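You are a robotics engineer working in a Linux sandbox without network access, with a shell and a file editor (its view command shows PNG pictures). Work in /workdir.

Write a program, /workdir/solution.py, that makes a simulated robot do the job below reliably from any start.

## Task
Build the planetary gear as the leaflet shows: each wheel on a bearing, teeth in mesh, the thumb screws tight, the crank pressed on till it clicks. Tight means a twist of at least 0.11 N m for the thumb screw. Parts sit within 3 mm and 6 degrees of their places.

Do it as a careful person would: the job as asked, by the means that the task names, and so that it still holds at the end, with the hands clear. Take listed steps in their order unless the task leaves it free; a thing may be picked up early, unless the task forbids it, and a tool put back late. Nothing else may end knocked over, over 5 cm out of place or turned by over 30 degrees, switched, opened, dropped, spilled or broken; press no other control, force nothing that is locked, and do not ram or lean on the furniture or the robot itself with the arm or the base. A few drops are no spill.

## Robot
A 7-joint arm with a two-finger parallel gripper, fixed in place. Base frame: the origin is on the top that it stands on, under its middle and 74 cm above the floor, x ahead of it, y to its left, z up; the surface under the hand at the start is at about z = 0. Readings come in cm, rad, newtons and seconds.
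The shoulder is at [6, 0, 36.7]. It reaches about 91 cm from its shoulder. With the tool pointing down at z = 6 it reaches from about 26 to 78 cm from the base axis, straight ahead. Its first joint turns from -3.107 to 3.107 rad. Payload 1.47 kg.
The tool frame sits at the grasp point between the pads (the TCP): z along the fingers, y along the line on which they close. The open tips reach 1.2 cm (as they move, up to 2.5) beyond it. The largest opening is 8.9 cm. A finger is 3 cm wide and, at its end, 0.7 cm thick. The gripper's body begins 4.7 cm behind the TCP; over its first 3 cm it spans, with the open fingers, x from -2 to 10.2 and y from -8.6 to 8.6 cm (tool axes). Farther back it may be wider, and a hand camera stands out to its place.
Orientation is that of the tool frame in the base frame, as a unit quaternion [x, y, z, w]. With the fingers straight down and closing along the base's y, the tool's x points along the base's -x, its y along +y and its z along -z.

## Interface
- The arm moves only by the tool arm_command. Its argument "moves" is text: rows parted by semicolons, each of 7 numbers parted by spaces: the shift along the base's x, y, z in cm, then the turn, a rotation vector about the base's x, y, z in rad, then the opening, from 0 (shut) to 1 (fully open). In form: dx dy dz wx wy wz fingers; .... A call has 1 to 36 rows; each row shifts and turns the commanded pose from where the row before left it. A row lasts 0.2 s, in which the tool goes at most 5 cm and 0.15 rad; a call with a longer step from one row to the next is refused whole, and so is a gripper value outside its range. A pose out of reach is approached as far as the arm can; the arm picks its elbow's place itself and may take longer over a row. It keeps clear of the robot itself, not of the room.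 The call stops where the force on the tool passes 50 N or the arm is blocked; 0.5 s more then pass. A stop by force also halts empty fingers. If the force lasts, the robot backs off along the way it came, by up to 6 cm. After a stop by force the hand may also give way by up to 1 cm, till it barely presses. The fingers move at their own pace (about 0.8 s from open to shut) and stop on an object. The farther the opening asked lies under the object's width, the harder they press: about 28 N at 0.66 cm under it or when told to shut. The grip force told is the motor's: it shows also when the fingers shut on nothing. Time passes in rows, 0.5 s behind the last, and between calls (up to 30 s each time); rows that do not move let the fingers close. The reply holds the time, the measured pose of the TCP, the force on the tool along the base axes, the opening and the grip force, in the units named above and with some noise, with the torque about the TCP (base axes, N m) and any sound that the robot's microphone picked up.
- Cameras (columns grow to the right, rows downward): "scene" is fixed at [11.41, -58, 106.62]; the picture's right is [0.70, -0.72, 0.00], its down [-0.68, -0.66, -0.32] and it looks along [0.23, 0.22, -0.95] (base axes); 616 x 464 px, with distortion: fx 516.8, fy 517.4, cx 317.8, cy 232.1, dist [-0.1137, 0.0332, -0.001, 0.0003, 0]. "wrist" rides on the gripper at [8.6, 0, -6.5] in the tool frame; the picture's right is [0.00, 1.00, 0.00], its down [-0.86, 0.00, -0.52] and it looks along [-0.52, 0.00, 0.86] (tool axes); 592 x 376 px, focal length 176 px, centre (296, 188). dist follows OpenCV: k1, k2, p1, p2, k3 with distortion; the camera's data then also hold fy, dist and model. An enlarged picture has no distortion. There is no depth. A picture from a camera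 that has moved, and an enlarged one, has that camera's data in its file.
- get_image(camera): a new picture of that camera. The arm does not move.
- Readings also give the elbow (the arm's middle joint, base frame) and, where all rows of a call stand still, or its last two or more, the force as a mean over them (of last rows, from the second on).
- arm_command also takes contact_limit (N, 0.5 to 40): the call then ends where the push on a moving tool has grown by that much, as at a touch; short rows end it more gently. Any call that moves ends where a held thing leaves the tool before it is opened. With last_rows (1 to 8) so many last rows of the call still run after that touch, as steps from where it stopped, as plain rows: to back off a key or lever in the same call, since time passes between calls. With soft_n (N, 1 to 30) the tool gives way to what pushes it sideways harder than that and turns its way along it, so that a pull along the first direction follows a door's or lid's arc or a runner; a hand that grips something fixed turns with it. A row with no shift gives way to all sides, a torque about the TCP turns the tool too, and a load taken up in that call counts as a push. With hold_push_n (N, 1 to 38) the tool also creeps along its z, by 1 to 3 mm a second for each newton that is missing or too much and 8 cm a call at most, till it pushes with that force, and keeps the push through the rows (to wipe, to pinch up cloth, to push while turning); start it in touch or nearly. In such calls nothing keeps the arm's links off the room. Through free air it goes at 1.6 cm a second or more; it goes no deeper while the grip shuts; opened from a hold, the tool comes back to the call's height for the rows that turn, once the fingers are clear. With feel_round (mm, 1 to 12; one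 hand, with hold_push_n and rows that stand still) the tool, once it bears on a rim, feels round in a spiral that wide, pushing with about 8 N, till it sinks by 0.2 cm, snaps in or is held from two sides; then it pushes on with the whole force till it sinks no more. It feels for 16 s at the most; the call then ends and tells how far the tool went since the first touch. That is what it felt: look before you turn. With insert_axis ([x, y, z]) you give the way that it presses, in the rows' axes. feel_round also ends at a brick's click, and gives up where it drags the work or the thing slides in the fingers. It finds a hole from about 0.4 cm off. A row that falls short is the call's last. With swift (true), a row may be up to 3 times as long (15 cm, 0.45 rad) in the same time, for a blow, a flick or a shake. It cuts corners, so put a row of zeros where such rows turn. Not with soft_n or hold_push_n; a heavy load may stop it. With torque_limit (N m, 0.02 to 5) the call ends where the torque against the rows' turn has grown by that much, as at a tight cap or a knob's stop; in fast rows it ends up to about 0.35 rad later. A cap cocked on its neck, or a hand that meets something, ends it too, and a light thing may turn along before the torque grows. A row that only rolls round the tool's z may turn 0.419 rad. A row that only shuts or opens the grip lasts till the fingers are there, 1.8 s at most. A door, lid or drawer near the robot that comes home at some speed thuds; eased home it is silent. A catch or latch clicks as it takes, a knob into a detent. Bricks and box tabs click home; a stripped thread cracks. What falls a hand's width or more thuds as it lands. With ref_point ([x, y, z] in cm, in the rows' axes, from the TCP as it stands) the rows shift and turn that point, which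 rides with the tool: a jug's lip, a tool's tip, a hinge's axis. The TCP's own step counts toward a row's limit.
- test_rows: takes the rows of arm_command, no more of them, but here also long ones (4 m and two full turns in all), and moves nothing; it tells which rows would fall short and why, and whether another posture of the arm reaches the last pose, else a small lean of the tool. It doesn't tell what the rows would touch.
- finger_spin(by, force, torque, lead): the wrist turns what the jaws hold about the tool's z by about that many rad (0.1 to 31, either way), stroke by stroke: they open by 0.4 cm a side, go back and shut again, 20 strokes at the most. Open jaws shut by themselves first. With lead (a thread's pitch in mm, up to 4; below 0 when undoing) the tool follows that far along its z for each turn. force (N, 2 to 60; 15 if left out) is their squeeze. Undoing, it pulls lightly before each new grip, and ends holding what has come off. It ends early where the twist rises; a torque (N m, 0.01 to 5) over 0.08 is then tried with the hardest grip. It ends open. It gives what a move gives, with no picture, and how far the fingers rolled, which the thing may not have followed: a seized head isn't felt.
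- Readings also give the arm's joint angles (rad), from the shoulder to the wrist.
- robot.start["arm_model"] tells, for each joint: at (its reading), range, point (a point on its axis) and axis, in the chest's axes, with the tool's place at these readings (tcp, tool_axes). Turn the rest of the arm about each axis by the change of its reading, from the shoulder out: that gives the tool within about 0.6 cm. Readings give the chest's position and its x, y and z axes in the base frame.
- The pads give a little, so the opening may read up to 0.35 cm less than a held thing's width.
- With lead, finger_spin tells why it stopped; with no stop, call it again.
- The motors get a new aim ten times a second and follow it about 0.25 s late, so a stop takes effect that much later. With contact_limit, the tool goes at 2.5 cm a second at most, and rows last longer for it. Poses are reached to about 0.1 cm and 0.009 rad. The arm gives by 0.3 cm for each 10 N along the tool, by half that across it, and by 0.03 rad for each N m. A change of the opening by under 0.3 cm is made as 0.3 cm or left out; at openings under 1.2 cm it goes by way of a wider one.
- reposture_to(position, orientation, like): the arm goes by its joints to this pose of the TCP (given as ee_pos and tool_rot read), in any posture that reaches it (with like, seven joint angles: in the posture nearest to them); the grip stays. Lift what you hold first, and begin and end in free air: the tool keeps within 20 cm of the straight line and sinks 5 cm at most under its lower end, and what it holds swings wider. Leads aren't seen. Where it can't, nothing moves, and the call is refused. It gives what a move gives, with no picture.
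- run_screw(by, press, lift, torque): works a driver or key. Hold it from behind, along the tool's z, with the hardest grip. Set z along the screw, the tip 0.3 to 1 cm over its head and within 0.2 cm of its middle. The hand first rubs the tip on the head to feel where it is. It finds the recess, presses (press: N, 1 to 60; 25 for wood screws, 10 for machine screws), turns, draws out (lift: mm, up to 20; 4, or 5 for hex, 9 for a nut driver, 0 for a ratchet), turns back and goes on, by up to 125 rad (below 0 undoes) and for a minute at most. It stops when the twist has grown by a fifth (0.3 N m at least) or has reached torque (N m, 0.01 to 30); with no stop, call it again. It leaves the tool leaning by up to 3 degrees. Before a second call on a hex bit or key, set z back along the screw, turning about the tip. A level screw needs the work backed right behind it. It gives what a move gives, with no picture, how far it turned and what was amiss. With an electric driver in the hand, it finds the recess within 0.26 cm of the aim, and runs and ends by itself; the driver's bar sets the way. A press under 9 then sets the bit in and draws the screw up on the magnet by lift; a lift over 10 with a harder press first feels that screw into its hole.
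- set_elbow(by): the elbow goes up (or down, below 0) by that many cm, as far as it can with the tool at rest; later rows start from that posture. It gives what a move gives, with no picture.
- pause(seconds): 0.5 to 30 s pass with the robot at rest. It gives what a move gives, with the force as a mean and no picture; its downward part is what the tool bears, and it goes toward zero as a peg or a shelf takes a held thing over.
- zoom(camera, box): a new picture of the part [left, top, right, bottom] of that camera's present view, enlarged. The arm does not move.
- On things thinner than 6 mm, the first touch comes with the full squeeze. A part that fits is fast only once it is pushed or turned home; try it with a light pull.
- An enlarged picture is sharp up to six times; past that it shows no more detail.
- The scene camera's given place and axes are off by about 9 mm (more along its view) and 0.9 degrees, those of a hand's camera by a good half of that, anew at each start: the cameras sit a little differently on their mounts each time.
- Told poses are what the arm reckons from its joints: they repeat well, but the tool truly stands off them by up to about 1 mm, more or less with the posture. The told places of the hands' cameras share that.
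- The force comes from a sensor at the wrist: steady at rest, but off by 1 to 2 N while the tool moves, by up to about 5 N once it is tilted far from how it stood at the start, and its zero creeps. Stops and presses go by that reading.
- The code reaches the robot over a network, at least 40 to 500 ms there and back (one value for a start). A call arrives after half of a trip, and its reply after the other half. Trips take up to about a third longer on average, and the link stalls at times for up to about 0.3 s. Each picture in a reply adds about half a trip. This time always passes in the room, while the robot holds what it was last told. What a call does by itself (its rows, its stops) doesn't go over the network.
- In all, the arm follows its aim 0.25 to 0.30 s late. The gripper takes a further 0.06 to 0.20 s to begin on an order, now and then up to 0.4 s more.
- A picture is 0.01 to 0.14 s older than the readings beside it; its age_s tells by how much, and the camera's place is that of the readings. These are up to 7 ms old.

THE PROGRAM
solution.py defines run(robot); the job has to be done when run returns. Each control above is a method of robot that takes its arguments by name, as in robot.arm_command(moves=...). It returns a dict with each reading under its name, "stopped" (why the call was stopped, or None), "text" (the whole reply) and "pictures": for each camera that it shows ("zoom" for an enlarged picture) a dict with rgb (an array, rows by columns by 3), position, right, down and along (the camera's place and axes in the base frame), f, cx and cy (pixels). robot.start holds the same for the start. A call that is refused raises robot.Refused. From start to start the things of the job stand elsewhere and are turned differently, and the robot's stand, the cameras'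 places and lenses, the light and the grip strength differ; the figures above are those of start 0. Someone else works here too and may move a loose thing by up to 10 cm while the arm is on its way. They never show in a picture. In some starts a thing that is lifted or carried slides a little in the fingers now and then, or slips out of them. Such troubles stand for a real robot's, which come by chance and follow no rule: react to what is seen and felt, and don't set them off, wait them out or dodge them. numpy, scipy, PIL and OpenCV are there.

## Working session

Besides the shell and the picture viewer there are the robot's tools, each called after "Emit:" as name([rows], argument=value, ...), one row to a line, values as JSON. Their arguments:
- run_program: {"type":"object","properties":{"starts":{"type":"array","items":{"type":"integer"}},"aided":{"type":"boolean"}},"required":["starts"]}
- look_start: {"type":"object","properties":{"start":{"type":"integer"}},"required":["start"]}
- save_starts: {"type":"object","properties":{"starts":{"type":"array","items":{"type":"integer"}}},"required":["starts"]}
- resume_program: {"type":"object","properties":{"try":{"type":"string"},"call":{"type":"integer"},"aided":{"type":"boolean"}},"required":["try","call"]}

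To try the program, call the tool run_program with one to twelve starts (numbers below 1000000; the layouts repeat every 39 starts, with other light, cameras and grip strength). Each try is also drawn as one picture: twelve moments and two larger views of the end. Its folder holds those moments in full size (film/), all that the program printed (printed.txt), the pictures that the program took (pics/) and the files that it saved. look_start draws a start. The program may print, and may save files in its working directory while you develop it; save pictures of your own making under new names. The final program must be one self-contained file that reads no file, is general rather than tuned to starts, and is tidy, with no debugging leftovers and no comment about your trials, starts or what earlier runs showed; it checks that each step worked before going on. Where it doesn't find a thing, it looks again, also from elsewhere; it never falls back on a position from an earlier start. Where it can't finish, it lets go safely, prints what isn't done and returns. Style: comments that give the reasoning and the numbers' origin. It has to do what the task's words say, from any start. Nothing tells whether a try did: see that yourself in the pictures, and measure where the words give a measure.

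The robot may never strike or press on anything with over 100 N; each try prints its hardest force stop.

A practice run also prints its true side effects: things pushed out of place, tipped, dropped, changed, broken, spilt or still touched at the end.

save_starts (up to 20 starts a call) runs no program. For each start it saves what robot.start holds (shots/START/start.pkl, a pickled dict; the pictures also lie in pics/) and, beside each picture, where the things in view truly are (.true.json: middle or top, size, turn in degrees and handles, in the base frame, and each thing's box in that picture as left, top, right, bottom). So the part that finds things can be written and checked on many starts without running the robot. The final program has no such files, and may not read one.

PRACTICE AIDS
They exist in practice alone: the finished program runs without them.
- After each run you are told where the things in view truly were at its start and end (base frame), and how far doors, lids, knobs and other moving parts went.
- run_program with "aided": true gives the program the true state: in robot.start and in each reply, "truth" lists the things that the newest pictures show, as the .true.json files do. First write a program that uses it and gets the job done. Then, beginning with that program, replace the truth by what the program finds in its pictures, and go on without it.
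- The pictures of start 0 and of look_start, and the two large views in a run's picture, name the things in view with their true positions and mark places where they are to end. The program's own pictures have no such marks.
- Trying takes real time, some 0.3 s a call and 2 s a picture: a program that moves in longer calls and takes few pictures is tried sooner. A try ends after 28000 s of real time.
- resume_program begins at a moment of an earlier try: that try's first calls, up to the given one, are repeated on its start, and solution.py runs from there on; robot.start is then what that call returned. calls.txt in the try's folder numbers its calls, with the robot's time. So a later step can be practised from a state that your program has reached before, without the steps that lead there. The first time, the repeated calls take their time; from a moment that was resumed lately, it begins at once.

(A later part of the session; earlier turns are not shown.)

```bash
cd /workdir && cat src/55_grasps.py src/60_job.py
```

```text
# ---------------------------------------------------------------- grasps

# pose: of the tool, in the part's frame; up: the way in, likewise; fitting: the part can be put
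# in its place with this grasp.
Grasp = collections.namedtuple("Grasp", "pose width up cost fitting")

# For a standing part: where the finger tips go, the heading of the closing axis, the width and
# a cost. Wheels are taken between two teeth, so that each pad bears on two and squares them;
# the ring by its wall, with the inner pad on the teeth 15 degrees to either side.
STANDING = {
    "bearing": [((0, 0, 0.1), a, 2.2, 0) for a in angles(24)],
    "planet": [((0, 0, z), a + PI / 12, 4.06, 2 * z - 0.3) for a in angles(12) for z in (0.15, 0.55)],
    "sun": [((0, 0, 3.0), a, 2.0, 0) for a in angles(24)],
    "ring": [(polar(5.74, a, z), a + flip, 1.62, z - 0.45) for a in angles(18) + PI / 36
             for flip in (0, PI) for z in (0.45, 0.85)],
    "spacer": [((0, 0, z), a, 1.3, 2 * z - 1.9) for a in angles(24) for z in (0.95, 1.35)],
    "carrier": [(polar(r, a, 0.1), a + side, 2.0, 2 * (r - 3.3)) for a in angles(3)
                for side in (PI / 2, -PI / 2) for r in (3.3, 3.9)],
    "screw": [((0, 0, 1.7), a, 1.9, 0) for a in angles(24)],
    "crank": [((0, 0, 0.12), side, 2.55, 0) for side in (PI / 2, -PI / 2)],
}
# For a lying part: points on the axis of its round stretch, and its width there.
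ON_ITS_SIDE = {
    "bearing": ([(0, 0, 0.35)], 2.2),
    "planet": ([(0, 0, 0.7), (0, 0, 1.4)], 4.06),
    "sun": ([(0, 0, 3.4), (0, 0, 4.4)], 2.0),
    "spacer": ([(0, 0, z) for z in (1.1, 1.5, 0.7, 1.85, 0.35)], 1.3),
    "screw": ([(0, 0, z) for z in (2.0, 2.35, 1.65)], 1.9),
    "crank": ([(4.95, 0, z) for z in (3.0, 3.5)], 1.52),
}
# Where that will not do, it is moved first, taken by its ends: points between them, the width,
# and how far past those points the tips may go. A screw's tip would slip off the pad's edge.
BY_ITS_ENDS = {
    "bearing": ([(0, 0, 0.35)], 0.7, (0.45, 0.1)),
    "planet": ([(0, 0, 0.7)], 1.4, (0.45, 0.1)),
    "spacer": ([(0, 0, 1.1)], 2.21, (0.45, 0.1)),
    "screw": ([(0, 0, 1.26)], 2.52, (0.6, 0.4)),
    "crank": ([(x, 0, 0.635) for x in (2.4, 1.2, 0)], 1.27, (0.45, 0.1)),
}


def pinch(low, up, closing, width, lean, slide=0.0):
    """The tool leaning about its closing axis, with the lowest of its pads at `low`."""
    along = apply(turn(lean * closing), -up)
    R = np.eye(4)
    R[:3, :3] = np.stack([np.cross(closing, along), closing, along], 1)
    corner = PAD_HALF - PAD_CORNER
    x = -np.sign(R[:3, 0] @ up) * corner * min(1, abs(lean) / 0.35) + slide
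    rise = PAD_CORNER + (corner - abs(x)) * abs(np.sin(lean))
    return shift(low + rise * up) @ R @ shift(-x, 0, PAD_CORNER - tip_reach(width))


@functools.lru_cache(maxsize=None)
def faces_of(kind):
    return [ConvexHull(piece).equations for piece in SOLIDS[kind]]


def fouls(kind, grasp):
    """Whether the hand, a little open, would be in the part itself at the grasp or just above it."""
    points = apply(grasp.pose, np.vstack(hand_points(round(grasp.width + 0.6, 1))))
    points = points[norm(points, axis=1) < 8]
    points = np.vstack([points, points + 0.7 * grasp.up])
    return any(((points @ faces[:, :3].T + faces[:, 3]).max(1, initial=-1) < 0).any() for faces in faces_of(kind))


def grasps_of(thing):
    """The plain ways to take a part as it lies, the plainest first."""
    up = thing.pose[2, :3]
    if abs(up[2]) > 0.7:
        return standing_grasps(thing.kind, np.sign(up[2]))
    return lying_grasps(thing.kind, round(heading(up), 3)) if thing.kind in ON_ITS_SIDE else []


def usable(kind, grasps):
    return sorted((grasp for grasp in grasps if not fouls(kind, grasp)), key=lambda grasp: grasp.cost)


@functools.lru_cache(maxsize=None)
def standing_grasps(kind, way_up):
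    up, top, found = way_up * Z, np.vstack(SHAPES[kind])[:, 2].max(), []
    for low, angle, width, cost in STANDING[kind]:
        low = np.array(low) if way_up > 0 else np.r_[low[:2], top - 0.12]
        leans = [(0, 0.8), (0.2, 0), (0.35, 0), (0.55, 0), (0.8, 0), (0.8, 0.7)]
        for lean, slide in [(0, 0), *leans, *-np.array(leans)]:
            found.append(Grasp(pinch(low, up, polar(1, angle), width, lean, slide), width, up,
                               cost + 3 * abs(lean) + abs(slide), lean == 0 and way_up > 0))
    return usable(kind, found)


@functools.lru_cache(maxsize=None)
def edge_grasps(kind, way_up):
    """For a standing part that is hemmed in: high up on it, with no more than an edge of the pads."""
    up, top, found = way_up * Z, np.vstack(SHAPES[kind])[:, 2].max(), []
    leans = [(0, 0.6), (0, 1.2), (0.15, -0.6), (0.35, 0.2), (0.6, 0), (0.9, 0)]
    turns = (0, PI / 24) if kind in ("bearing", "spacer", "screw") else (0,)
    for (low, angle, width, cost), more in itertools.product(STANDING[kind], turns):
        low = np.array(low) + 0.22 * Z if way_up > 0 else np.r_[low[:2], top - 0.35]
        for lean, slide in [(0, 0), *leans, *-np.array(leans)]:
            found.append(Grasp(pinch(low, up, polar(1, angle + more), width, lean, slide), width, up,
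                               cost + abs(lean) + abs(slide), False))
    return usable(kind, found)


@functools.lru_cache(maxsize=None)
def lying_grasps(kind, roll_angle):
    up, (points, width), found = polar(1, roll_angle), ON_ITS_SIDE[kind], []
    for (order, point), side, lean, spare in itertools.product(
            enumerate(points), (1, -1), rad([0, 15, -15, 30, -30, 38, -38, 45, -45, 52, -52, 60, -60]), (0.14, 0.35)):
        pose = pinch(np.array(point) - min(width / 2 - spare, 1.0) * up, up, side * np.cross(Z, up), width, lean)
        # A screw cannot stand, so it goes straight to its pin: taken aslant over its head, with the
        # camera seeing it from the side.
        fitting = kind == "screw" and pose[2, 2] < -0.7 and pose[:3, 0] @ up > 0 and point[2] > 1.9
        found.append(Grasp(pose, width, up, 0.2 * order + abs(abs(lean) - 0.85 * fitting) + 0.5 * fitting + 4 * spare, fitting))
    return usable(kind, found)


def awkward_grasps(thing):
    """For a part that lies beside the mat's edge or at the end of the arm's reach: the tips go
    barely past its widest, and the hand may lean round its axis or be a little askew to it."""
    kind, vertical, found = thing.kind, thing.pose[2, :3], []
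    if abs(vertical[2]) > 0.7:
        return edge_grasps(kind, np.sign(vertical[2]))
    if kind not in ON_ITS_SIDE:
        return []
    points, width = ON_ITS_SIDE[kind]
    leans = [(0, 0.5), (0, 1.0), (0.22, 0), (0.22, 0.9), (0.45, 0), (0.45, 0.5), (0.7, 0)]
    for side, roll, askew, (lean, slide), depth in itertools.product(
            (1, -1), (0, 0.2, -0.2, 0.4, -0.4), (0, 0.3, -0.3), [(0, 0), *leans, *-np.array(leans)], (0.3, 0.1)):
        up = polar(1, heading(vertical) + roll)
        closing, span = apply(turn(askew * up), side * np.cross(Z, up)), width + 0.6 * abs(askew)
        cost = 1.2 + abs(roll) + 4 * abs(askew) + 0.6 * abs(lean) + 0.3 * abs(slide) - 4 * depth
        found.append(Grasp(pinch(points[0] - depth * up, up, closing, span, lean, slide), span, up, cost, False))
    up, (ends, length, depths) = polar(1, heading(vertical)), BY_ITS_ENDS.get(kind, ([], 0, []))
    for point, side, lean, depth in itertools.product(ends, (1, -1), (0, 0.3, -0.3, 0.55, -0.55), depths):
        if abs(vertical[2]) < 0.2:
            found.append(Grasp(pinch(point - depth * up, up, side * Z, length, lean), length, up,
                               1 + abs(lean) - 2 * depth + (kind == "screw"), False))
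    return usable(kind, found)


def resting(kind, up, spot, yaw):
    """The pose of a part that lies on a spot with its own direction `up` upwards."""
    if kind == "sun" and abs(up[2]) < 0.7:   # its shaft sinks till the end of it bears
        up = polar(np.sin(SUN_LEAN), heading(up), np.cos(SUN_LEAN))
    R = turn(yaw * Z) @ (DOWN if up[2] < -0.99 else turn(swing(up, Z)))
    points = Thing(kind, R).points
    middle = (points.min(0) + points.max(0)) / 2
    return shift(spot - np.r_[middle[:2], points[:, 2].min()]) @ R


# ---------------------------------------------------------------- getting about and looking

class Workplace:
    """The arm at the table: knows the kit's frame and the obstacles, travels and takes views."""

    def __init__(self, robot):
        self.robot = robot
        self.arm = Arm(robot)
        self.kit = self.fixed = self.maps = None
        self.base = None     # the kit frame as the base plate has it: the plate lies loose on the mat
        self.things = []     # every loose thing seen, as Thing
        self.built = [Thing("base", np.eye(4))]   # the parts in their places, in the plate's frame
        self.refuted = []    # kinds and places of patches that proved to be no such part
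        self.held = None     # the part in the hand, as Thing with its pose in the tool frame

    def set_kit(self, kit, leaflet_foot=lambda x: np.full(len(x), LEAFLET_FOOT[0])):
        self.kit = self.base = kit
        self.fixed = Heights(kit, leaflet_foot)

    def heights(self, without=None):
        heights = self.fixed.copy()
        for frame, things in ((np.eye(4), self.things), (self.base, self.built)):
            for thing in things:
                if thing is not without:
                    heights.add(frame @ thing.pose, thing.solid)
        return heights

    def posture(self, T, heights):
        """Joint angles for T with the forearm clear of the room, or None."""
        q = self.arm.kin.inverse(T)
        if q is None or heights.gap(self.arm.kin.link_points(q), 1.0) < 1.5:
            return None
        return q

    def bulk(self):
        """Points on the hand and on what it holds, in the tool frame."""
        load = [self.held.points[::5]] if self.held else []
        return np.vstack([*hand_points(round(self.arm.opening, 1)), *load])

    def way_to(self, goal, q):
        """Poses from here to the goal as the joints would go to q, and how many of them only roll.

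        Rows that roll far get shared out among the wrist's joints, which twists the arm."""
        arm = self.arm
        start, q0 = arm.pose, arm.joints
        roll = q[6] - q0[6] if abs(q[6] - q0[6]) > 2.2 else 0
        rolled = [start @ turn(a * Z) for a in np.linspace(0, roll, 1 + int(abs(roll) / 0.3))]
        start, q0 = rolled[-1], q0 + roll * np.eye(7)[6]
        shares = np.linspace(0, 1, 2 + int(max(norm(goal[:3, 3] - start[:3, 3]) / 4, abs(q - q0).max() / 0.13)))
        way = [arm.kin.forward(q0 + s * (q - q0))[0] for s in shares]
        off = start[:3, 3] - way[0][:3, 3], goal[:3, 3] - way[-1][:3, 3]
        for s, T in zip(shares, way):   # the joint model is 0.6 cm off: bend the way to its ends
            T[:3, 3] += (1 - s) * off[0] + s * off[1]
            T[2, 3] = (1 - s) * start[2, 3] + s * goal[2, 3]
        return rolled + way[1:-1] + [goal], len(rolled) - 1

    def travel(self, goal):
        """Up as far as the way needs, across, and down to the goal."""
        arm, heights, bulk = self.arm, self.heights(), self.bulk()
        q = arm.kin.inverse(goal)
        if q is None:
            raise Trouble("a pose is out of reach")
        way, rolls = self.way_to(goal, q)
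        # Any loose thing may have been moved into the way, so the hand crosses above them all.
        loose = max([thing.points[:, 2].max() for thing in self.things], default=PATCHES["sun"][1]) + 0.7
        for floor in np.arange(min(arm.position[2], goal[2, 3]), 55, 1.0):
            raised = [shift(0, 0, max(0, floor - T[2, 3])) @ T for T in way]
            if all(apply(T, bulk)[:, 2].min() > loose and heights.lets_pass(T, bulk) for T in raised):
                break
        else:
            raise Trouble("no free way for the hand")
        if rolls:
            if floor > arm.position[2]:
                arm.move(raised[0], 4.5)
            if arm.reposture(raised[rolls], np.r_[arm.joints[:6], q[6]]):
                raised = raised[rolls:]
        stopped = arm.follow(raised if raised[0][2, 3] > arm.position[2] + 0.2 else raised[1:])
        if stopped:
            raise Trouble(f"the way was cut short: {stopped}")
        above = arm.kin.inverse(raised[-1])
        if (norm(arm.position - raised[-1][:3, 3]) > 0.5 or norm(rotvec(goal @ inv(arm.pose))) > 0.04
                or abs(arm.joints - (q if above is None else above)).max() > 0.7):
            self.right_posture(raised[-1], q, heights)
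        if norm(arm.position - goal[:3, 3]) > 0.25 and arm.probe(goal, 8):
            arm.move(raised[-1])
            raise Trouble("the hand met something on its way down")

    def right_posture(self, T, q, heights):
        """Sets a drifted elbow or wrist right, above T: told poses repeat only in like postures, and a
        low elbow could strike something. Where the arm finds no way at once, it goes in stages."""
        arm = self.arm
        for rise, stages in ((5, 1), (12, 1), (12, 5), (20, 5)):
            high = shift(0, 0, rise) @ T
            arm.move(shift(0, 0, high[2, 3] - arm.position[2]) @ arm.pose, 4.5)
            aim = arm.kin.inverse(high)
            postures = np.linspace(arm.joints, q if aim is None else aim, stages + 1)[1:]
            poses = [arm.kin.forward(between)[0] for between in postures[:-1]] + [high]
            if (all(heights.lets_pass(shift(0, 0, -3) @ P, self.bulk()) for P in poses)
                    and all(map(arm.reposture, poses, postures))):
                break
        arm.move(shift(0, 0, arm.position[2] - T[2, 3]) @ T)
        arm.move(T)

    def view_from(self, eyes, points):
        """Brings the camera to one of the eyes, the first if it is no harder to reach, with the
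        points in sight above the fingers. Tells whether one would do."""
        arm, heights, options = self.arm, self.heights(), []
        for order, eye in enumerate(eyes):
            bearing = heading(eye - arm.kin.shoulder)
            now = -wrap(heading(arm.pose[:3, 1]) + PI / 2 - bearing)   # about the last joint's angle
            options += [(order + abs(roll - now) + max(0, abs(roll) - 2) + 6 * abs(lean), eye, bearing, roll, lean)
                        for roll in np.r_[now, np.arange(-2.75, 2.8, 0.25)] for lean in (0, 0.25, -0.25, 0.5)]
        for _, eye, bearing, roll, lean in sorted(options, key=first):
            T = turn(bearing * Z) @ turn(-lean * Y) @ turn((PI - roll) * Z) @ DOWN
            T[:3, 3] = eye - T[:3, :3] @ CAMERA[:3, 3]
            view = arm.camera(T)
            pixels = view.project(points)
            if (view.holds(pixels, 6).all() and pixels[:, 1].max() < view.centre[1] + 25
                    and heights.lets_pass(T, self.bulk()) and self.posture(T, heights) is not None):
                self.travel(T)
                return True
        return False

    def find_kit(self):
        """Wide pictures tell roughly where the kit is, and closer looks confirm it. Failing that,
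        the hand goes high up for new pictures, straight on and to either side."""
        arm, pictures = self.arm, self.robot.start["pictures"].values()
        bearing = heading(arm.position - arm.kin.shoulder)
        for aside in (0, 0.7, -0.7, 1.4, -1.4, 0):
            frames = [found for picture in pictures for found in rough_kit_frames(View(picture))]
            for _, frame in sorted(frames, key=first, reverse=True)[:2]:
                self.set_kit(frame)
                try:
                    self.centre_on_base()
                    return self.calibrate()
                except Trouble as trouble:
                    print(f"base plate: {trouble}")
            arm.lift(max(0.5, 36 - arm.position[2]), 4.5)
            self.travel(shift(arm.kin.shoulder + polar(42, bearing + aside, 8)) @ turn((bearing + aside + PI) * Z) @ DOWN)
            pictures = [self.robot.get_image(camera=name)["pictures"][name] for name in ("scene", "wrist")]
        raise Trouble("the base plate was not found")

    def centre_on_base(self):
        around = apply(self.kit, polar(11, angles(12), TRACK_TOP))
        # From this height the fingers clear the leaflets, even if the kit is not where it seems.
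        if not self.view_from([apply(self.kit, (x, -3, LEAFLET_TOP + 11)) for x in (6, 0, -6)], around):
            raise Trouble("its likely place is out of sight")
        view, cell, box = self.arm.look(around), 0.1, (-12, 12, -12, 12)
        light, _ = view.from_above(view.pale, self.kit, box, TRACK_TOP, cell)
        off = abs(norm(plane_grid((-7.5, 7.55, -7.5, 7.55), 0, cell), axis=-1) - np.mean(TRACK_RADII))
        track, beside = off < 0.3, (off > 0.4) & (off < 0.8)
        score = cv2.filter2D(light, -1, (track / track.sum() - beside / beside.sum()).astype(np.float32))
        row, column = np.unravel_index(score.argmax(), score.shape)
        frame = self.kit @ shift(box[0] + column * cell, box[2] + row * cell, 0)
        x, share = fit_edges([(view, view.pale, track_curves, 0.03)], lambda x: level(frame, x), np.zeros(4),
                             np.array([1, 1, 1, 0.01]), (8, 5, 3, 2))
        if share < 0.5:
            raise Trouble("its track is not at the likely place")
        self.set_kit(frame @ shift(x[0], x[1], 0))

    def calibrate(self):
        """Fits the camera's seat on the hand, and the kit's pose, to views of the base plate.

        Views with the wrist rolled fix the seat sideways, leaning ones fix it along the fingers,
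        and views with the plate off to one side tell the camera's roll from the kit's."""
        arm, views, biases = self.arm, [], []
        centre = apply(self.kit, (0, 0, 4.0))
        bearing = heading(centre - arm.kin.shoulder)
        around = apply(self.kit, np.vstack([polar(7.4, angles(12), TRACK_TOP), PINS + PIN_TOP * Z]))
        for roll, lean, aside, distance in ((0, 0.45, 0, 10), (0, 0, 7, 10), (0, 0, -7, 10), (0, -0.3, 0, 12),
                                            (1.1, 0, 5, 9), (2.2, 0, -3, 10), (-1.1, 0, -5, 9), (-2.2, 0, 3, 10)):
            T = (shift(centre) @ turn((bearing + PI - roll) * Z) @ DOWN @ turn(lean * Y)
                 @ shift(-1, aside, -distance))
            self.travel(T)
            arm.rest()
            views.append(arm.look(around))
            tool, told = views[-1].told @ inv(CAMERA), told_pose(arm.reply)
            biases.append(np.r_[tool[:3, 3] - told[:3, 3], rotvec(tool @ inv(told))])
        arm.bias = np.mean(biases, 0)
        mount, kit, share = fit_camera(views, self.kit)
        if share < 0.5:
            raise Trouble("the hand camera could not be calibrated on it")
        grey = np.median(np.vstack([v.picture["rgb"][::4, ::4].reshape(-1, 3) for v in views]), 0)
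        arm.gains = grey.mean() / grey   # mat and plate fill these pictures, and both are grey
        arm.mount = mount
        self.set_kit(kit)
        self.maps = Survey(kit)

    def picture_of(self, points, height, aside=np.zeros(3)):
        """An enlarged picture of the points from about `height` above them, or None."""
        middle = points.mean(0) + aside
        inward = unit((self.arm.kin.shoulder - middle) * [1, 1, 0])
        eyes = [middle + (height + up) * Z + back * inward
                for up, back in ((0, 0), (0, -4), (0, 4), (5, 0), (5, -7), (5, 7), (10, 0), (5, 14), (10, 24))]
        return self.arm.look(points) if self.view_from(eyes, points) else None

    def picture_beside(self, points):
        """A second picture from 7 cm aside, which gives the depth, or None."""
        eye, (x, y) = self.arm.camera().eye, self.arm.pose[:3, :2].T
        x = unit(x * [1, 1, 0])
        eyes = [eye + 7 * way + up * Z for up in (0, 5) for way in (x, y, -y, -x)]
        return self.arm.look(points) if self.view_from(eyes, points) else None

    def survey(self, tiles, aside=np.zeros(3)):
        """Looks over the tiles, and takes what is in them for patches yet to be measured."""
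        self.arm.grip(FULL_OPENING)
        for tile in tiles:
            view = self.picture_of(apply(self.kit, block(tile, 0, 2)), 27, aside)
            if view:
                self.maps.add(tile, view, self.base, self.built[1:])

        def seen(thing):
            return any(inside(tile, apply(inv(self.kit), thing.middle)) for tile in tiles)

        patches = [patch for patch in self.maps.things() if seen(patch)]
        for patch in patches:
            for kind, point in self.refuted:
                patch.merit *= 0.25 if kind == patch.kind and norm((patch.middle - point)[:2]) < 1.5 else 1
        self.things = [thing for thing in self.things if not seen(thing)] + patches
        note("survey", tiles, patches)

    def survey_round(self, point, radius):
        at = apply(inv(self.kit), point)
        self.survey([tile for tile in TILES if inside(tile, at, radius)])

    def examine(self, thing):
        """Measures a thing in two close views. Tells whether it is the part it was taken for."""
        size = np.ptp(np.vstack(SOLIDS[thing.kind]), axis=0)
        radius = max(*size[:2], 0.6 * size[2], 2.4) / 2 + (2.2 if thing.kind == "crank" else 1.2)
        near = thing.middle if thing.measured else np.r_[thing.middle[:2], floors_near(self.kit, thing.middle, 0).max() + 0.8]
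        around = near + np.vstack([polar(radius, angles(8)), [0.7 * size[2] * Z]])
        self.arm.grip(FULL_OPENING)
        views = [self.picture_of(around, max(15, 11 + 1.5 * radius))]
        views += [views[0] and self.picture_beside(around)]
        pose, grade = measure(thing.kind, views, near, self.kit) if all(views) else (None, 0)
        if thing.kind == "bearing" and grade < 0.74:
            views = list(filter(None, (self.picture_of(around, 13, polar(9, a)) for a in angles(5))))
            pose, grade = tilted_bearing(views, near, self.kit)
        note("examine", thing.kind, grade, pose, thing, views)
        # True parts grade 0.75 or more; a doubtful patch has to do as well.
        thing.measured = grade > (0.62 if thing.merit > 0.3 else 0.74) and not any(
            part.kind == thing.kind and norm((self.base @ part.pose - pose)[:3, 3]) < 1 for part in self.built)
        if not thing.measured:
            thing.merit = 0
            self.refuted.append((thing.kind, near))
            return False
        thing.pose, thing.solid, thing.merit = pose, SOLIDS[thing.kind], 1.0

        def stands_for_it(other):
            if other.kind == thing.kind:
                return norm((other.middle - thing.middle)[:2]) < 0.4 * size[:2].max()
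            return not other.measured and thing.kind != "ring" and thing.distance(other.middle) < 0.3

        self.things = [other for other in self.things if other is thing or not stands_for_it(other)]
        return True
```

```bash
cd /workdir && cat src/70_handle.py src/72_fetch.py
```

```text
# ---------------------------------------------------------------- taking and setting down

ROOM_COST = {1.0: 0, 0.5: 0.3, 0.25: 1.2, 0.12: 3.0}
RELEASE = 0.6     # the fingers open by this much to let go
Pick = collections.namedtuple("Pick", "grasp opening")


class Handler(Workplace):
    """Plans grasps, picks parts up, checks how they sit in the hand and sets them down."""

    grasp = None    # by which the held part was taken
    scene = None    # where a part was last handled, and so where to look if it is lost
    failed = ()     # poses of the tool at which a part could not be taken

    def strain(self, T, openings, heights):
        """A cost for having the tool at T: little room, a joint near its end, a straight wrist."""
        key = (tuple(np.round(T, 3).ravel()), openings)
        if key not in heights.costs:
            room = heights.room(T, openings)
            q = self.posture(T, heights) if room else None
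            # A wrist bent backwards or far aside hangs low, and the arm twists on its way there.
            if (q is None or abs(q[6]) > 2.9 or q[5] < -0.1 or abs(q[4]) > 1.7
                    or self.arm.kin.inverse(shift(0, 0, 7) @ T) is None):
                heights.costs[key] = np.inf
            else:
                near_ends = np.maximum([abs(q[6]) - 2.3, 0.8 - q[3], 0.6 - q[5]], 0)
                heights.costs[key] = ROOM_COST[room] + 0.1 * abs(q[6]) + 0.2 * abs(q[4]) + near_ends @ (1, 2, 1.5)
        return heights.costs[key]

    def best_goal(self, in_hand, width, goals, heights, enough=0.0):
        """The cheapest of the goals for a part held so, with its cost."""
        best = (np.inf, None)
        for goal in goals:
            T = goal @ inv(in_hand)
            if T[2, 2] < -0.45:   # the fingers lean by 63 degrees at most
                best = min(best, (self.strain(T, (width, width + RELEASE), heights), goal), key=first)
            if best[0] < enough:
                break
        return best

    def plan(self, thing, grasps, goals_for, heights):
        """The cheapest Pick with which the part can also be brought to a goal, or None."""
        best, least = None, np.inf
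        for grasp in grasps:
            if grasp.cost + 0.15 >= least:
                break
            T, up = thing.pose @ grasp.pose, thing.pose[:3, :3] @ grasp.up
            for play, cost in ((1.2, grasp.cost), (0.6, grasp.cost + 0.4)):
                opening = grasp.width + play
                if cost >= least or not heights.room(shift(2 * up) @ T, (opening,)):
                    continue
                cost += self.strain(T, (opening, grasp.width), heights)
                cost += 2 * sum(norm((T - tried)[:3, 3]) < 1 and norm(rotvec(T @ inv(tried))) < 0.3 for tried in self.failed)
                if cost < least and self.arm.kin.inverse(shift(5 * up) @ T) is None:
                    break
                if cost < least:
                    cost += self.best_goal(inv(grasp.pose), grasp.width, goals_for(grasp), heights, 0.8)[0] // 0.8
                if cost < least:
                    best, least = Pick(grasp, opening), cost
        return best

    def part_fitter(self, thing, margin=0.4):
        """Takes a picture where the hand is; returns a function that fits the part's pose to it."""
        points = thing.points
        view = self.arm.look(np.vstack([points.min(0) - margin, points.max(0) + margin, points]))
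        cover = self.arm.fingers_in(view)
        knurl = thing.kind == "screw" and Knurl([view], thing.middle, [cover])
        cues = [unhidden(cue, cover) for cue in part_cues(thing.kind, view)]

        def fit(start, pivot, spread):
            if knurl:
                pose, grade = knurl.refine(start, pivot, spread)
            else:
                pose, grade = refine(cues, start, pivot, spread, (12, 8, 5, 3, 2))
            note("fit", thing.kind, grade, pose, thing.pose, pivot, view)
            return ring_phase([view], pose) if thing.kind == "ring" else pose, grade

        return fit

    def pick(self, thing, pick):
        arm, grasp = self.arm, pick.grasp
        up = thing.pose[:3, :3] @ grasp.up
        tips = apply(grasp.pose, hand_points(round(grasp.width, 1))[0]) @ grasp.up
        depth = (np.vstack(SHAPES[thing.kind]) @ grasp.up).max() - tips.min()
        failed, self.failed = self.failed, (*self.failed, thing.pose @ grasp.pose)
        self.scene = thing.middle
        arm.grip(pick.opening)
        self.travel(shift((depth + 2.5) * up) @ thing.pose @ grasp.pose)
        pose, grade = self.part_fitter(thing)(thing.pose, shift(thing.middle), (0.15, 0.15, 1e-4, 1e-4, 1e-4, 0.04))
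        end_on = abs(facing(arm.camera(), pose))
        if grade < 0.55 and {"screw": end_on > 0.75, "bearing": end_on < 0.4}.get(thing.kind):
            pose = thing.pose   # little of its knurl or seal shows from here; the fingers will tell
        elif grade < 0.45 or norm(Thing(thing.kind, pose).middle - thing.middle) > 0.4:
            thing.measured = False
            raise Trouble(f"the {thing.kind} is no longer where it was")
        thing.pose = pose
        T = pose @ grasp.pose
        arm.move(shift((depth + 0.4) * up) @ T)
        touched = arm.probe(T, 4)
        if touched and (arm.position - T[:3, 3]) @ up > 0.25:
            raise Trouble(f"the fingers met something above the {thing.kind}")
        if not touched and norm(arm.position - T[:3, 3]) > 0.1:
            arm.move(T)
        before = arm.pose
        arm.grip(0)
        # The pads centre the part between them; the closing may also shake the arm a little.
        in_hand = inv(shift((arm.position - before[:3, 3]) * [0, 0, 1]) @ before) @ pose
        in_hand = shift(0, -(in_hand @ grasp.pose)[1, 3], 0) @ in_hand
        note("picked", thing.kind, arm.opening, in_hand, inv(grasp.pose))
        if not -0.4 < arm.opening - grasp.width < 0.25:
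            thing.measured, closed = False, arm.opening
            arm.grip(pick.opening)
            raise Trouble(f"the fingers closed to {closed:.1f} cm on the {thing.kind}")
        self.things.remove(thing)
        self.held, self.grasp, self.failed = Thing(thing.kind, in_hand), grasp, failed
        arm.move(shift(1.8 * up) @ arm.pose, 0.75)

    def holding(self):
        return self.held is not None and self.arm.opening > 0.6 * self.grasp.width

    def check_hold(self):
        """Measures where the part sits between the pads: it can slide and swing in their plane.
        Tells whether the picture showed that."""
        arm = self.arm
        if not self.holding():
            raise Trouble(f"the {self.held.kind} has slipped out of the fingers")
        thing = Thing(self.held.kind, arm.pose @ self.held.pose)
        closing = arm.pose[:3, 1]
        pivot = shift(apply(arm.pose, (0, 0, tip_reach(self.grasp.width) - 0.5)))
        pivot[:3, :3] = np.stack([unit(np.cross(closing, Z)), closing, unit(Z - closing * closing[2])], 1)
        fit = self.part_fitter(thing, 0.8)
        free = (0.1, 0.06, 0.15, 0.005, 0.03, 0.02)
        poses = [thing.pose]
        if thing.kind == "sun":   # its round shaft can roll between the pads, and its teeth with it
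            poses = [thing.pose @ turn(a * Z) for a in wrap(angles(5, PI / 6), PI / 6)]
        pose, grade = max((fit(start, pivot, free) for start in poses), key=second)
        for drop, swung, start in itertools.product((0.2, 0.45, 0.7, 1.0), (0, 0.15, -0.15), poses):
            if grade > (0.45 if thing.kind == "screw" else 0.62):   # as good as an unmoved part gets
                break
            start = pivot @ shift(0, 0, -drop) @ turn(swung * Y) @ inv(pivot) @ start
            other, better = fit(start, pivot, free)
            pose, grade = (other, better) if better > grade + 0.1 else (pose, grade)
        if grade < 0.4:
            return False
        # One picture tells the depth only to a millimetre, that of a screw's knurl to three, and
        # glare makes short parts seem aslant. Changes as small as that are mostly the picture's.
        moved = inv(pivot) @ pose @ inv(thing.pose) @ pivot
        undo, spread = np.zeros(6), np.array(free)
        doubt, share = (0.35, 1.0) if thing.kind == "screw" else (0.15, 0.5)
        if abs(moved[0, 3]) < doubt:
            undo[0], spread[0] = -share * moved[0, 3], 0.015
        if thing.kind in ("bearing", "spacer", "screw") and abs(rotvec(moved)[1]) < 0.15:
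            undo[4], spread[4] = -rotvec(moved)[1], 0.002
        pose, _ = fit(pivot @ twist(undo) @ inv(pivot) @ pose, pivot, spread)
        self.held.pose = inv(arm.pose) @ pose
        return True

    def carry(self, goals, hover, enough=0.0):
        """Brings the held part above the best of the goals, and returns that goal. The finger tips
        may seem a hair too deep for it, as the part's height in the hand is not known that well."""
        heights = self.heights()
        for slack in (0, 0.4):
            raised = [shift(0, 0, slack) @ goal for goal in goals]
            cost, goal = self.best_goal(self.held.pose, self.grasp.width, raised, heights, enough)
            if goal is not None:
                note("goal", cost)
                goal = shift(0, 0, -slack) @ goal
                self.travel(shift(0, 0, hover) @ goal @ inv(self.held.pose))
                return goal
        raise Trouble(f"there is no room to put the {self.held.kind} down as it is held")

    def let_go(self):
        """Opens the fingers a little; returns the part as it was left."""
        thing = Thing(self.held.kind, self.arm.pose @ self.held.pose)
        self.arm.grip(self.grasp.width + RELEASE)
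        self.held, self.scene = None, thing.middle
        return thing

    def set_down(self, goals, enough=0.0):
        """Carries the held part to one of the goals, lowers it till it touches, and leaves it there."""
        goal = self.carry(goals, 3.0, enough)
        self.check_hold()
        T = goal @ inv(self.held.pose)
        self.arm.move(shift(0, 0, 1.2) @ T)
        self.arm.probe(shift(0, 0, -0.6) @ T, 2.5, 0.3)
        self.things.append(self.let_go())
        self.arm.lift(3.5)


# ---------------------------------------------------------------- fetching a part the right way up

# A short part cannot be turned through a right angle and set down flat, as a corner of each pad
# would come under it. It is let go this far short of flat, well past its tipping point.
TOPPLE = {"screw": 0.35, "bearing": 0.9, "planet": 0.8, "sun": 0.25}


class Fetcher(Handler):
    """Finds a part and ends up holding it ready to fit, turning it over on the way if need be."""

    def find(self, kind, passed_over=()):
        """A measured part of that kind. If none is known, the table is searched again tile by tile,
        at last from the sides too, which shows what the gear hides."""
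        here = apply(inv(self.kit), self.arm.position if self.scene is None else self.scene)
        nearest = sorted(TILES, key=lambda tile: norm(np.reshape(tile, (2, 2)).mean(1) - here[:2]))
        outer = [tile for tile in OUTER_TILES   # but not those under the robot itself
                 if norm((apply(self.kit, block(tile, 0, 0).mean(0)) - self.arm.kin.shoulder)[:2]) > 25]
        looks = [(tile, np.zeros(3)) for tile in nearest + outer]
        looks += [(tile, self.kit[:3, :3] @ aside) for aside in ((7, 4, -4), (-7, -4, -4)) for tile in nearest]
        while True:
            least = 0.3 if len(looks) > 2 * len(TILES) else 0.02
            known = [t for t in self.things if t.kind == kind and t.merit > least and t not in passed_over]
            if known:
                # What has fallen on the plate comes first, as it is in the way of the building.
                thing = max(known, key=lambda t: (t.merit > 0.5 and inside(PLATE, apply(inv(self.base), t.middle)),
                                                  t.measured, t.merit))
                likely = thing.merit > 0.5
                if self.examine(thing):
                    return thing
                if likely:   # it may have been moved, by 10 cm at most
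                    self.survey_round(thing.middle, 10)
            elif looks and not passed_over:
                tile, aside = looks.pop(0)
                self.survey([tile], aside)
                if kind in ("bearing", "screw") and len(looks) in (2 * len(TILES), 0):
                    thing = next(filter(self.examine, self.maps.glints(kind, here)), None)
                    if thing:
                        self.things.append(thing)
                        return thing
            else:
                return None

    def neighbours(self, thing, reach):
        points = thing.points[::4]
        gaps = [(min(map(other.distance, points[cv2.convexHull(points[:, :2].astype(np.float32), returnPoints=False).ravel()])), other)
                for other in self.things if other is not thing]
        return [other for gap, other in sorted(gaps, key=first) if gap < reach]

    def measure_neighbours(self, thing, reach):
        for other in self.neighbours(thing, reach):
            if other in self.things and not other.measured and other.merit > 0.3:
                self.examine(other)

    def spots_for(self, kind, up, near, heights):
        """Places on the mat that are clear all round for a part with its direction `up` upwards,
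        the roomiest in easy reach first."""
        points = Thing(kind, resting(kind, up, np.zeros(3), 0)).points
        spots, spare = heights.free_spots(norm(points[:, :2], axis=1).max() + 0.6)
        reach = norm((spots - self.arm.kin.shoulder)[:, :2], axis=1)
        costs = 0.03 * norm(spots - near, axis=1) - np.minimum(spare, 4) + 0.3 * np.maximum(abs(reach - 47) - 11, 0)
        costs += 5 * (norm(spots - near, axis=1) < 4)   # where it lies now has not done
        # What rolls off the mat's edge there would fall from the table.
        costs += 0.5 * np.maximum(MAT[2] + 7 - apply(inv(self.kit), spots)[:, 1], 0)
        chosen = []
        for spot in spots[np.argsort(costs)]:
            if len(chosen) < 14 and all(norm(spot - other) > 6 for other in chosen):
                chosen.append(spot)
        return chosen

    def ways_to_move(self, thing, heights, seats):
        """Functions that give the goals for a grasp: standing the part up, else laying it where it
        can be stood up from. The hand leans by some 60 degrees for that, and needs a bare lane.
        Each goal leaves the part so that the next grasp is handy, and the last one reaches a seat."""
        kind = thing.kind

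        def leading_to(goals_for, grasps):
            good = (g for g in grasps if self.best_goal(inv(g.pose), g.width, goals_for(g), heights, np.inf)[0] < np.inf)
            return list(itertools.islice(good, 8))

        def fitting(grasps):
            grasps = [grasp for grasp in grasps if grasp.fitting]
            return leading_to(lambda grasp: seats, grasps) if seats else grasps[:8]

        def handy(up, grasps, count):
            poses = []
            for spot in self.spots_for(kind, up, thing.middle, heights):
                turns = [resting(kind, up, spot, a) for a in angles(12)]
                good = (T for T in turns if any(self.strain(T @ g.pose, (g.width + 1.2,), heights) < 2 for g in grasps))
                if abs(up[2]) > 0.7 and kind not in ("carrier", "crank"):   # round: all headings are alike
                    good = turns if next(good, None) is not None else []
                poses += good
                if len(poses) >= count:
                    break
            return poses

        stands = handy(Z, fitting(standing_grasps(kind, 1)), 72)
        if kind in ("spacer", "bearing"):   # their ends are alike
            stands += [about(Thing(kind, T).middle, PI * T[:3, 0]) @ T for T in stands]

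        @functools.lru_cache(maxsize=None)
        def layings(*up):
            grasps = grasps_of(Thing(kind, resting(kind, np.array(up), np.zeros(3), 0)))
            steep = fitting(grasps) if kind == "screw" else leading_to(toppling if kind in TOPPLE else standing, grasps)
            return handy(np.array(up), steep, 16)

        def standing(grasp):
            return stands

        def lying(grasp):
            across = unit(np.cross(Z, grasp.pose[:3, 1]))
            return layings(*across) + layings(*-across) if abs(grasp.up[2]) > 0.7 else layings(*grasp.up)

        def toppling(grasp):
            def aslant(T):
                tilted = T @ turn(TOPPLE[kind] * np.cross(grasp.up, T[2, :3]))
                low, tilted_low = (Thing(kind, P).points[:, 2].min() for P in (T, tilted))
                return shift(0, 0, low - tilted_low) @ tilted

            level = abs(grasp.pose[2, 1]) < 0.1   # else it would come to rest on a finger
            return list(map(aslant, lying(grasp) if kind == "screw" else stands)) if level else []

        def elsewhere(grasp):
            spots = self.spots_for(kind, grasp.up, thing.middle, heights)[:4]
            return [resting(kind, grasp.up, spot, a) for spot in spots for a in angles(12)]

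        if kind not in ON_ITS_SIDE or (thing.pose[2, 2] > 0.7 and kind != "screw"):
            return [standing]
        if abs(thing.pose[2, 2]) > 0.7:   # on the wrong end
            return [toppling if kind == "screw" else lying, elsewhere]
        return [standing] * (kind not in ("screw", "bearing")) + [toppling] * (kind in TOPPLE and kind != "screw") + [lying]

    def move_part(self, thing, seats=()):
        """Sets a part down elsewhere, better placed for taking. Tells whether there was a way."""
        heights = self.heights(thing)
        for grasps, goals_for in itertools.product((grasps_of, awkward_grasps), self.ways_to_move(thing, heights, seats)):
            pick = self.plan(thing, grasps(thing), goals_for, heights)
            note("plan", thing.kind, grasps.__name__[:5] + " " + goals_for.__name__, pick)
            if pick:
                self.pick(thing, pick)
                self.set_down(goals_for(pick.grasp))
                return True
        return False

    def fetch(self, kind, goals):
        """Ends holding a part of that kind so that it can be put at one of the goals."""
        passed_over = []
        for _ in range(10):
            thing = self.find(kind, passed_over)
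            if thing is None and not passed_over:
                raise Hopeless(f"no {kind} is to be found")
            if thing is None:   # each of them is hemmed in
                in_the_way = [other for other in self.neighbours(passed_over[0], 9) if other.measured and other.merit]
                if not any(self.move_part(other) for other in in_the_way[:4]):
                    raise Trouble(f"the fingers cannot get at the {kind}")
                passed_over = []
                continue
            if apply(inv(self.kit), thing.points)[:, 1].max() > MAT[3]:   # here the hand needs all the room there is
                self.fixed = Heights(self.kit, self.maps.leaflet_foot)
            for reach in (3.0, 9.0):
                self.measure_neighbours(thing, reach)
                fitting = [grasp for grasp in grasps_of(thing) if grasp.fitting]
                pick = self.plan(thing, fitting, lambda grasp: goals, self.heights(thing))
                note("plan", kind, "direct", pick)
                if pick:
                    return self.pick(thing, pick)
                if self.move_part(thing, goals):
                    break
            else:
                passed_over.append(thing)
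        raise Trouble(f"the {kind} could not be stood up")
```

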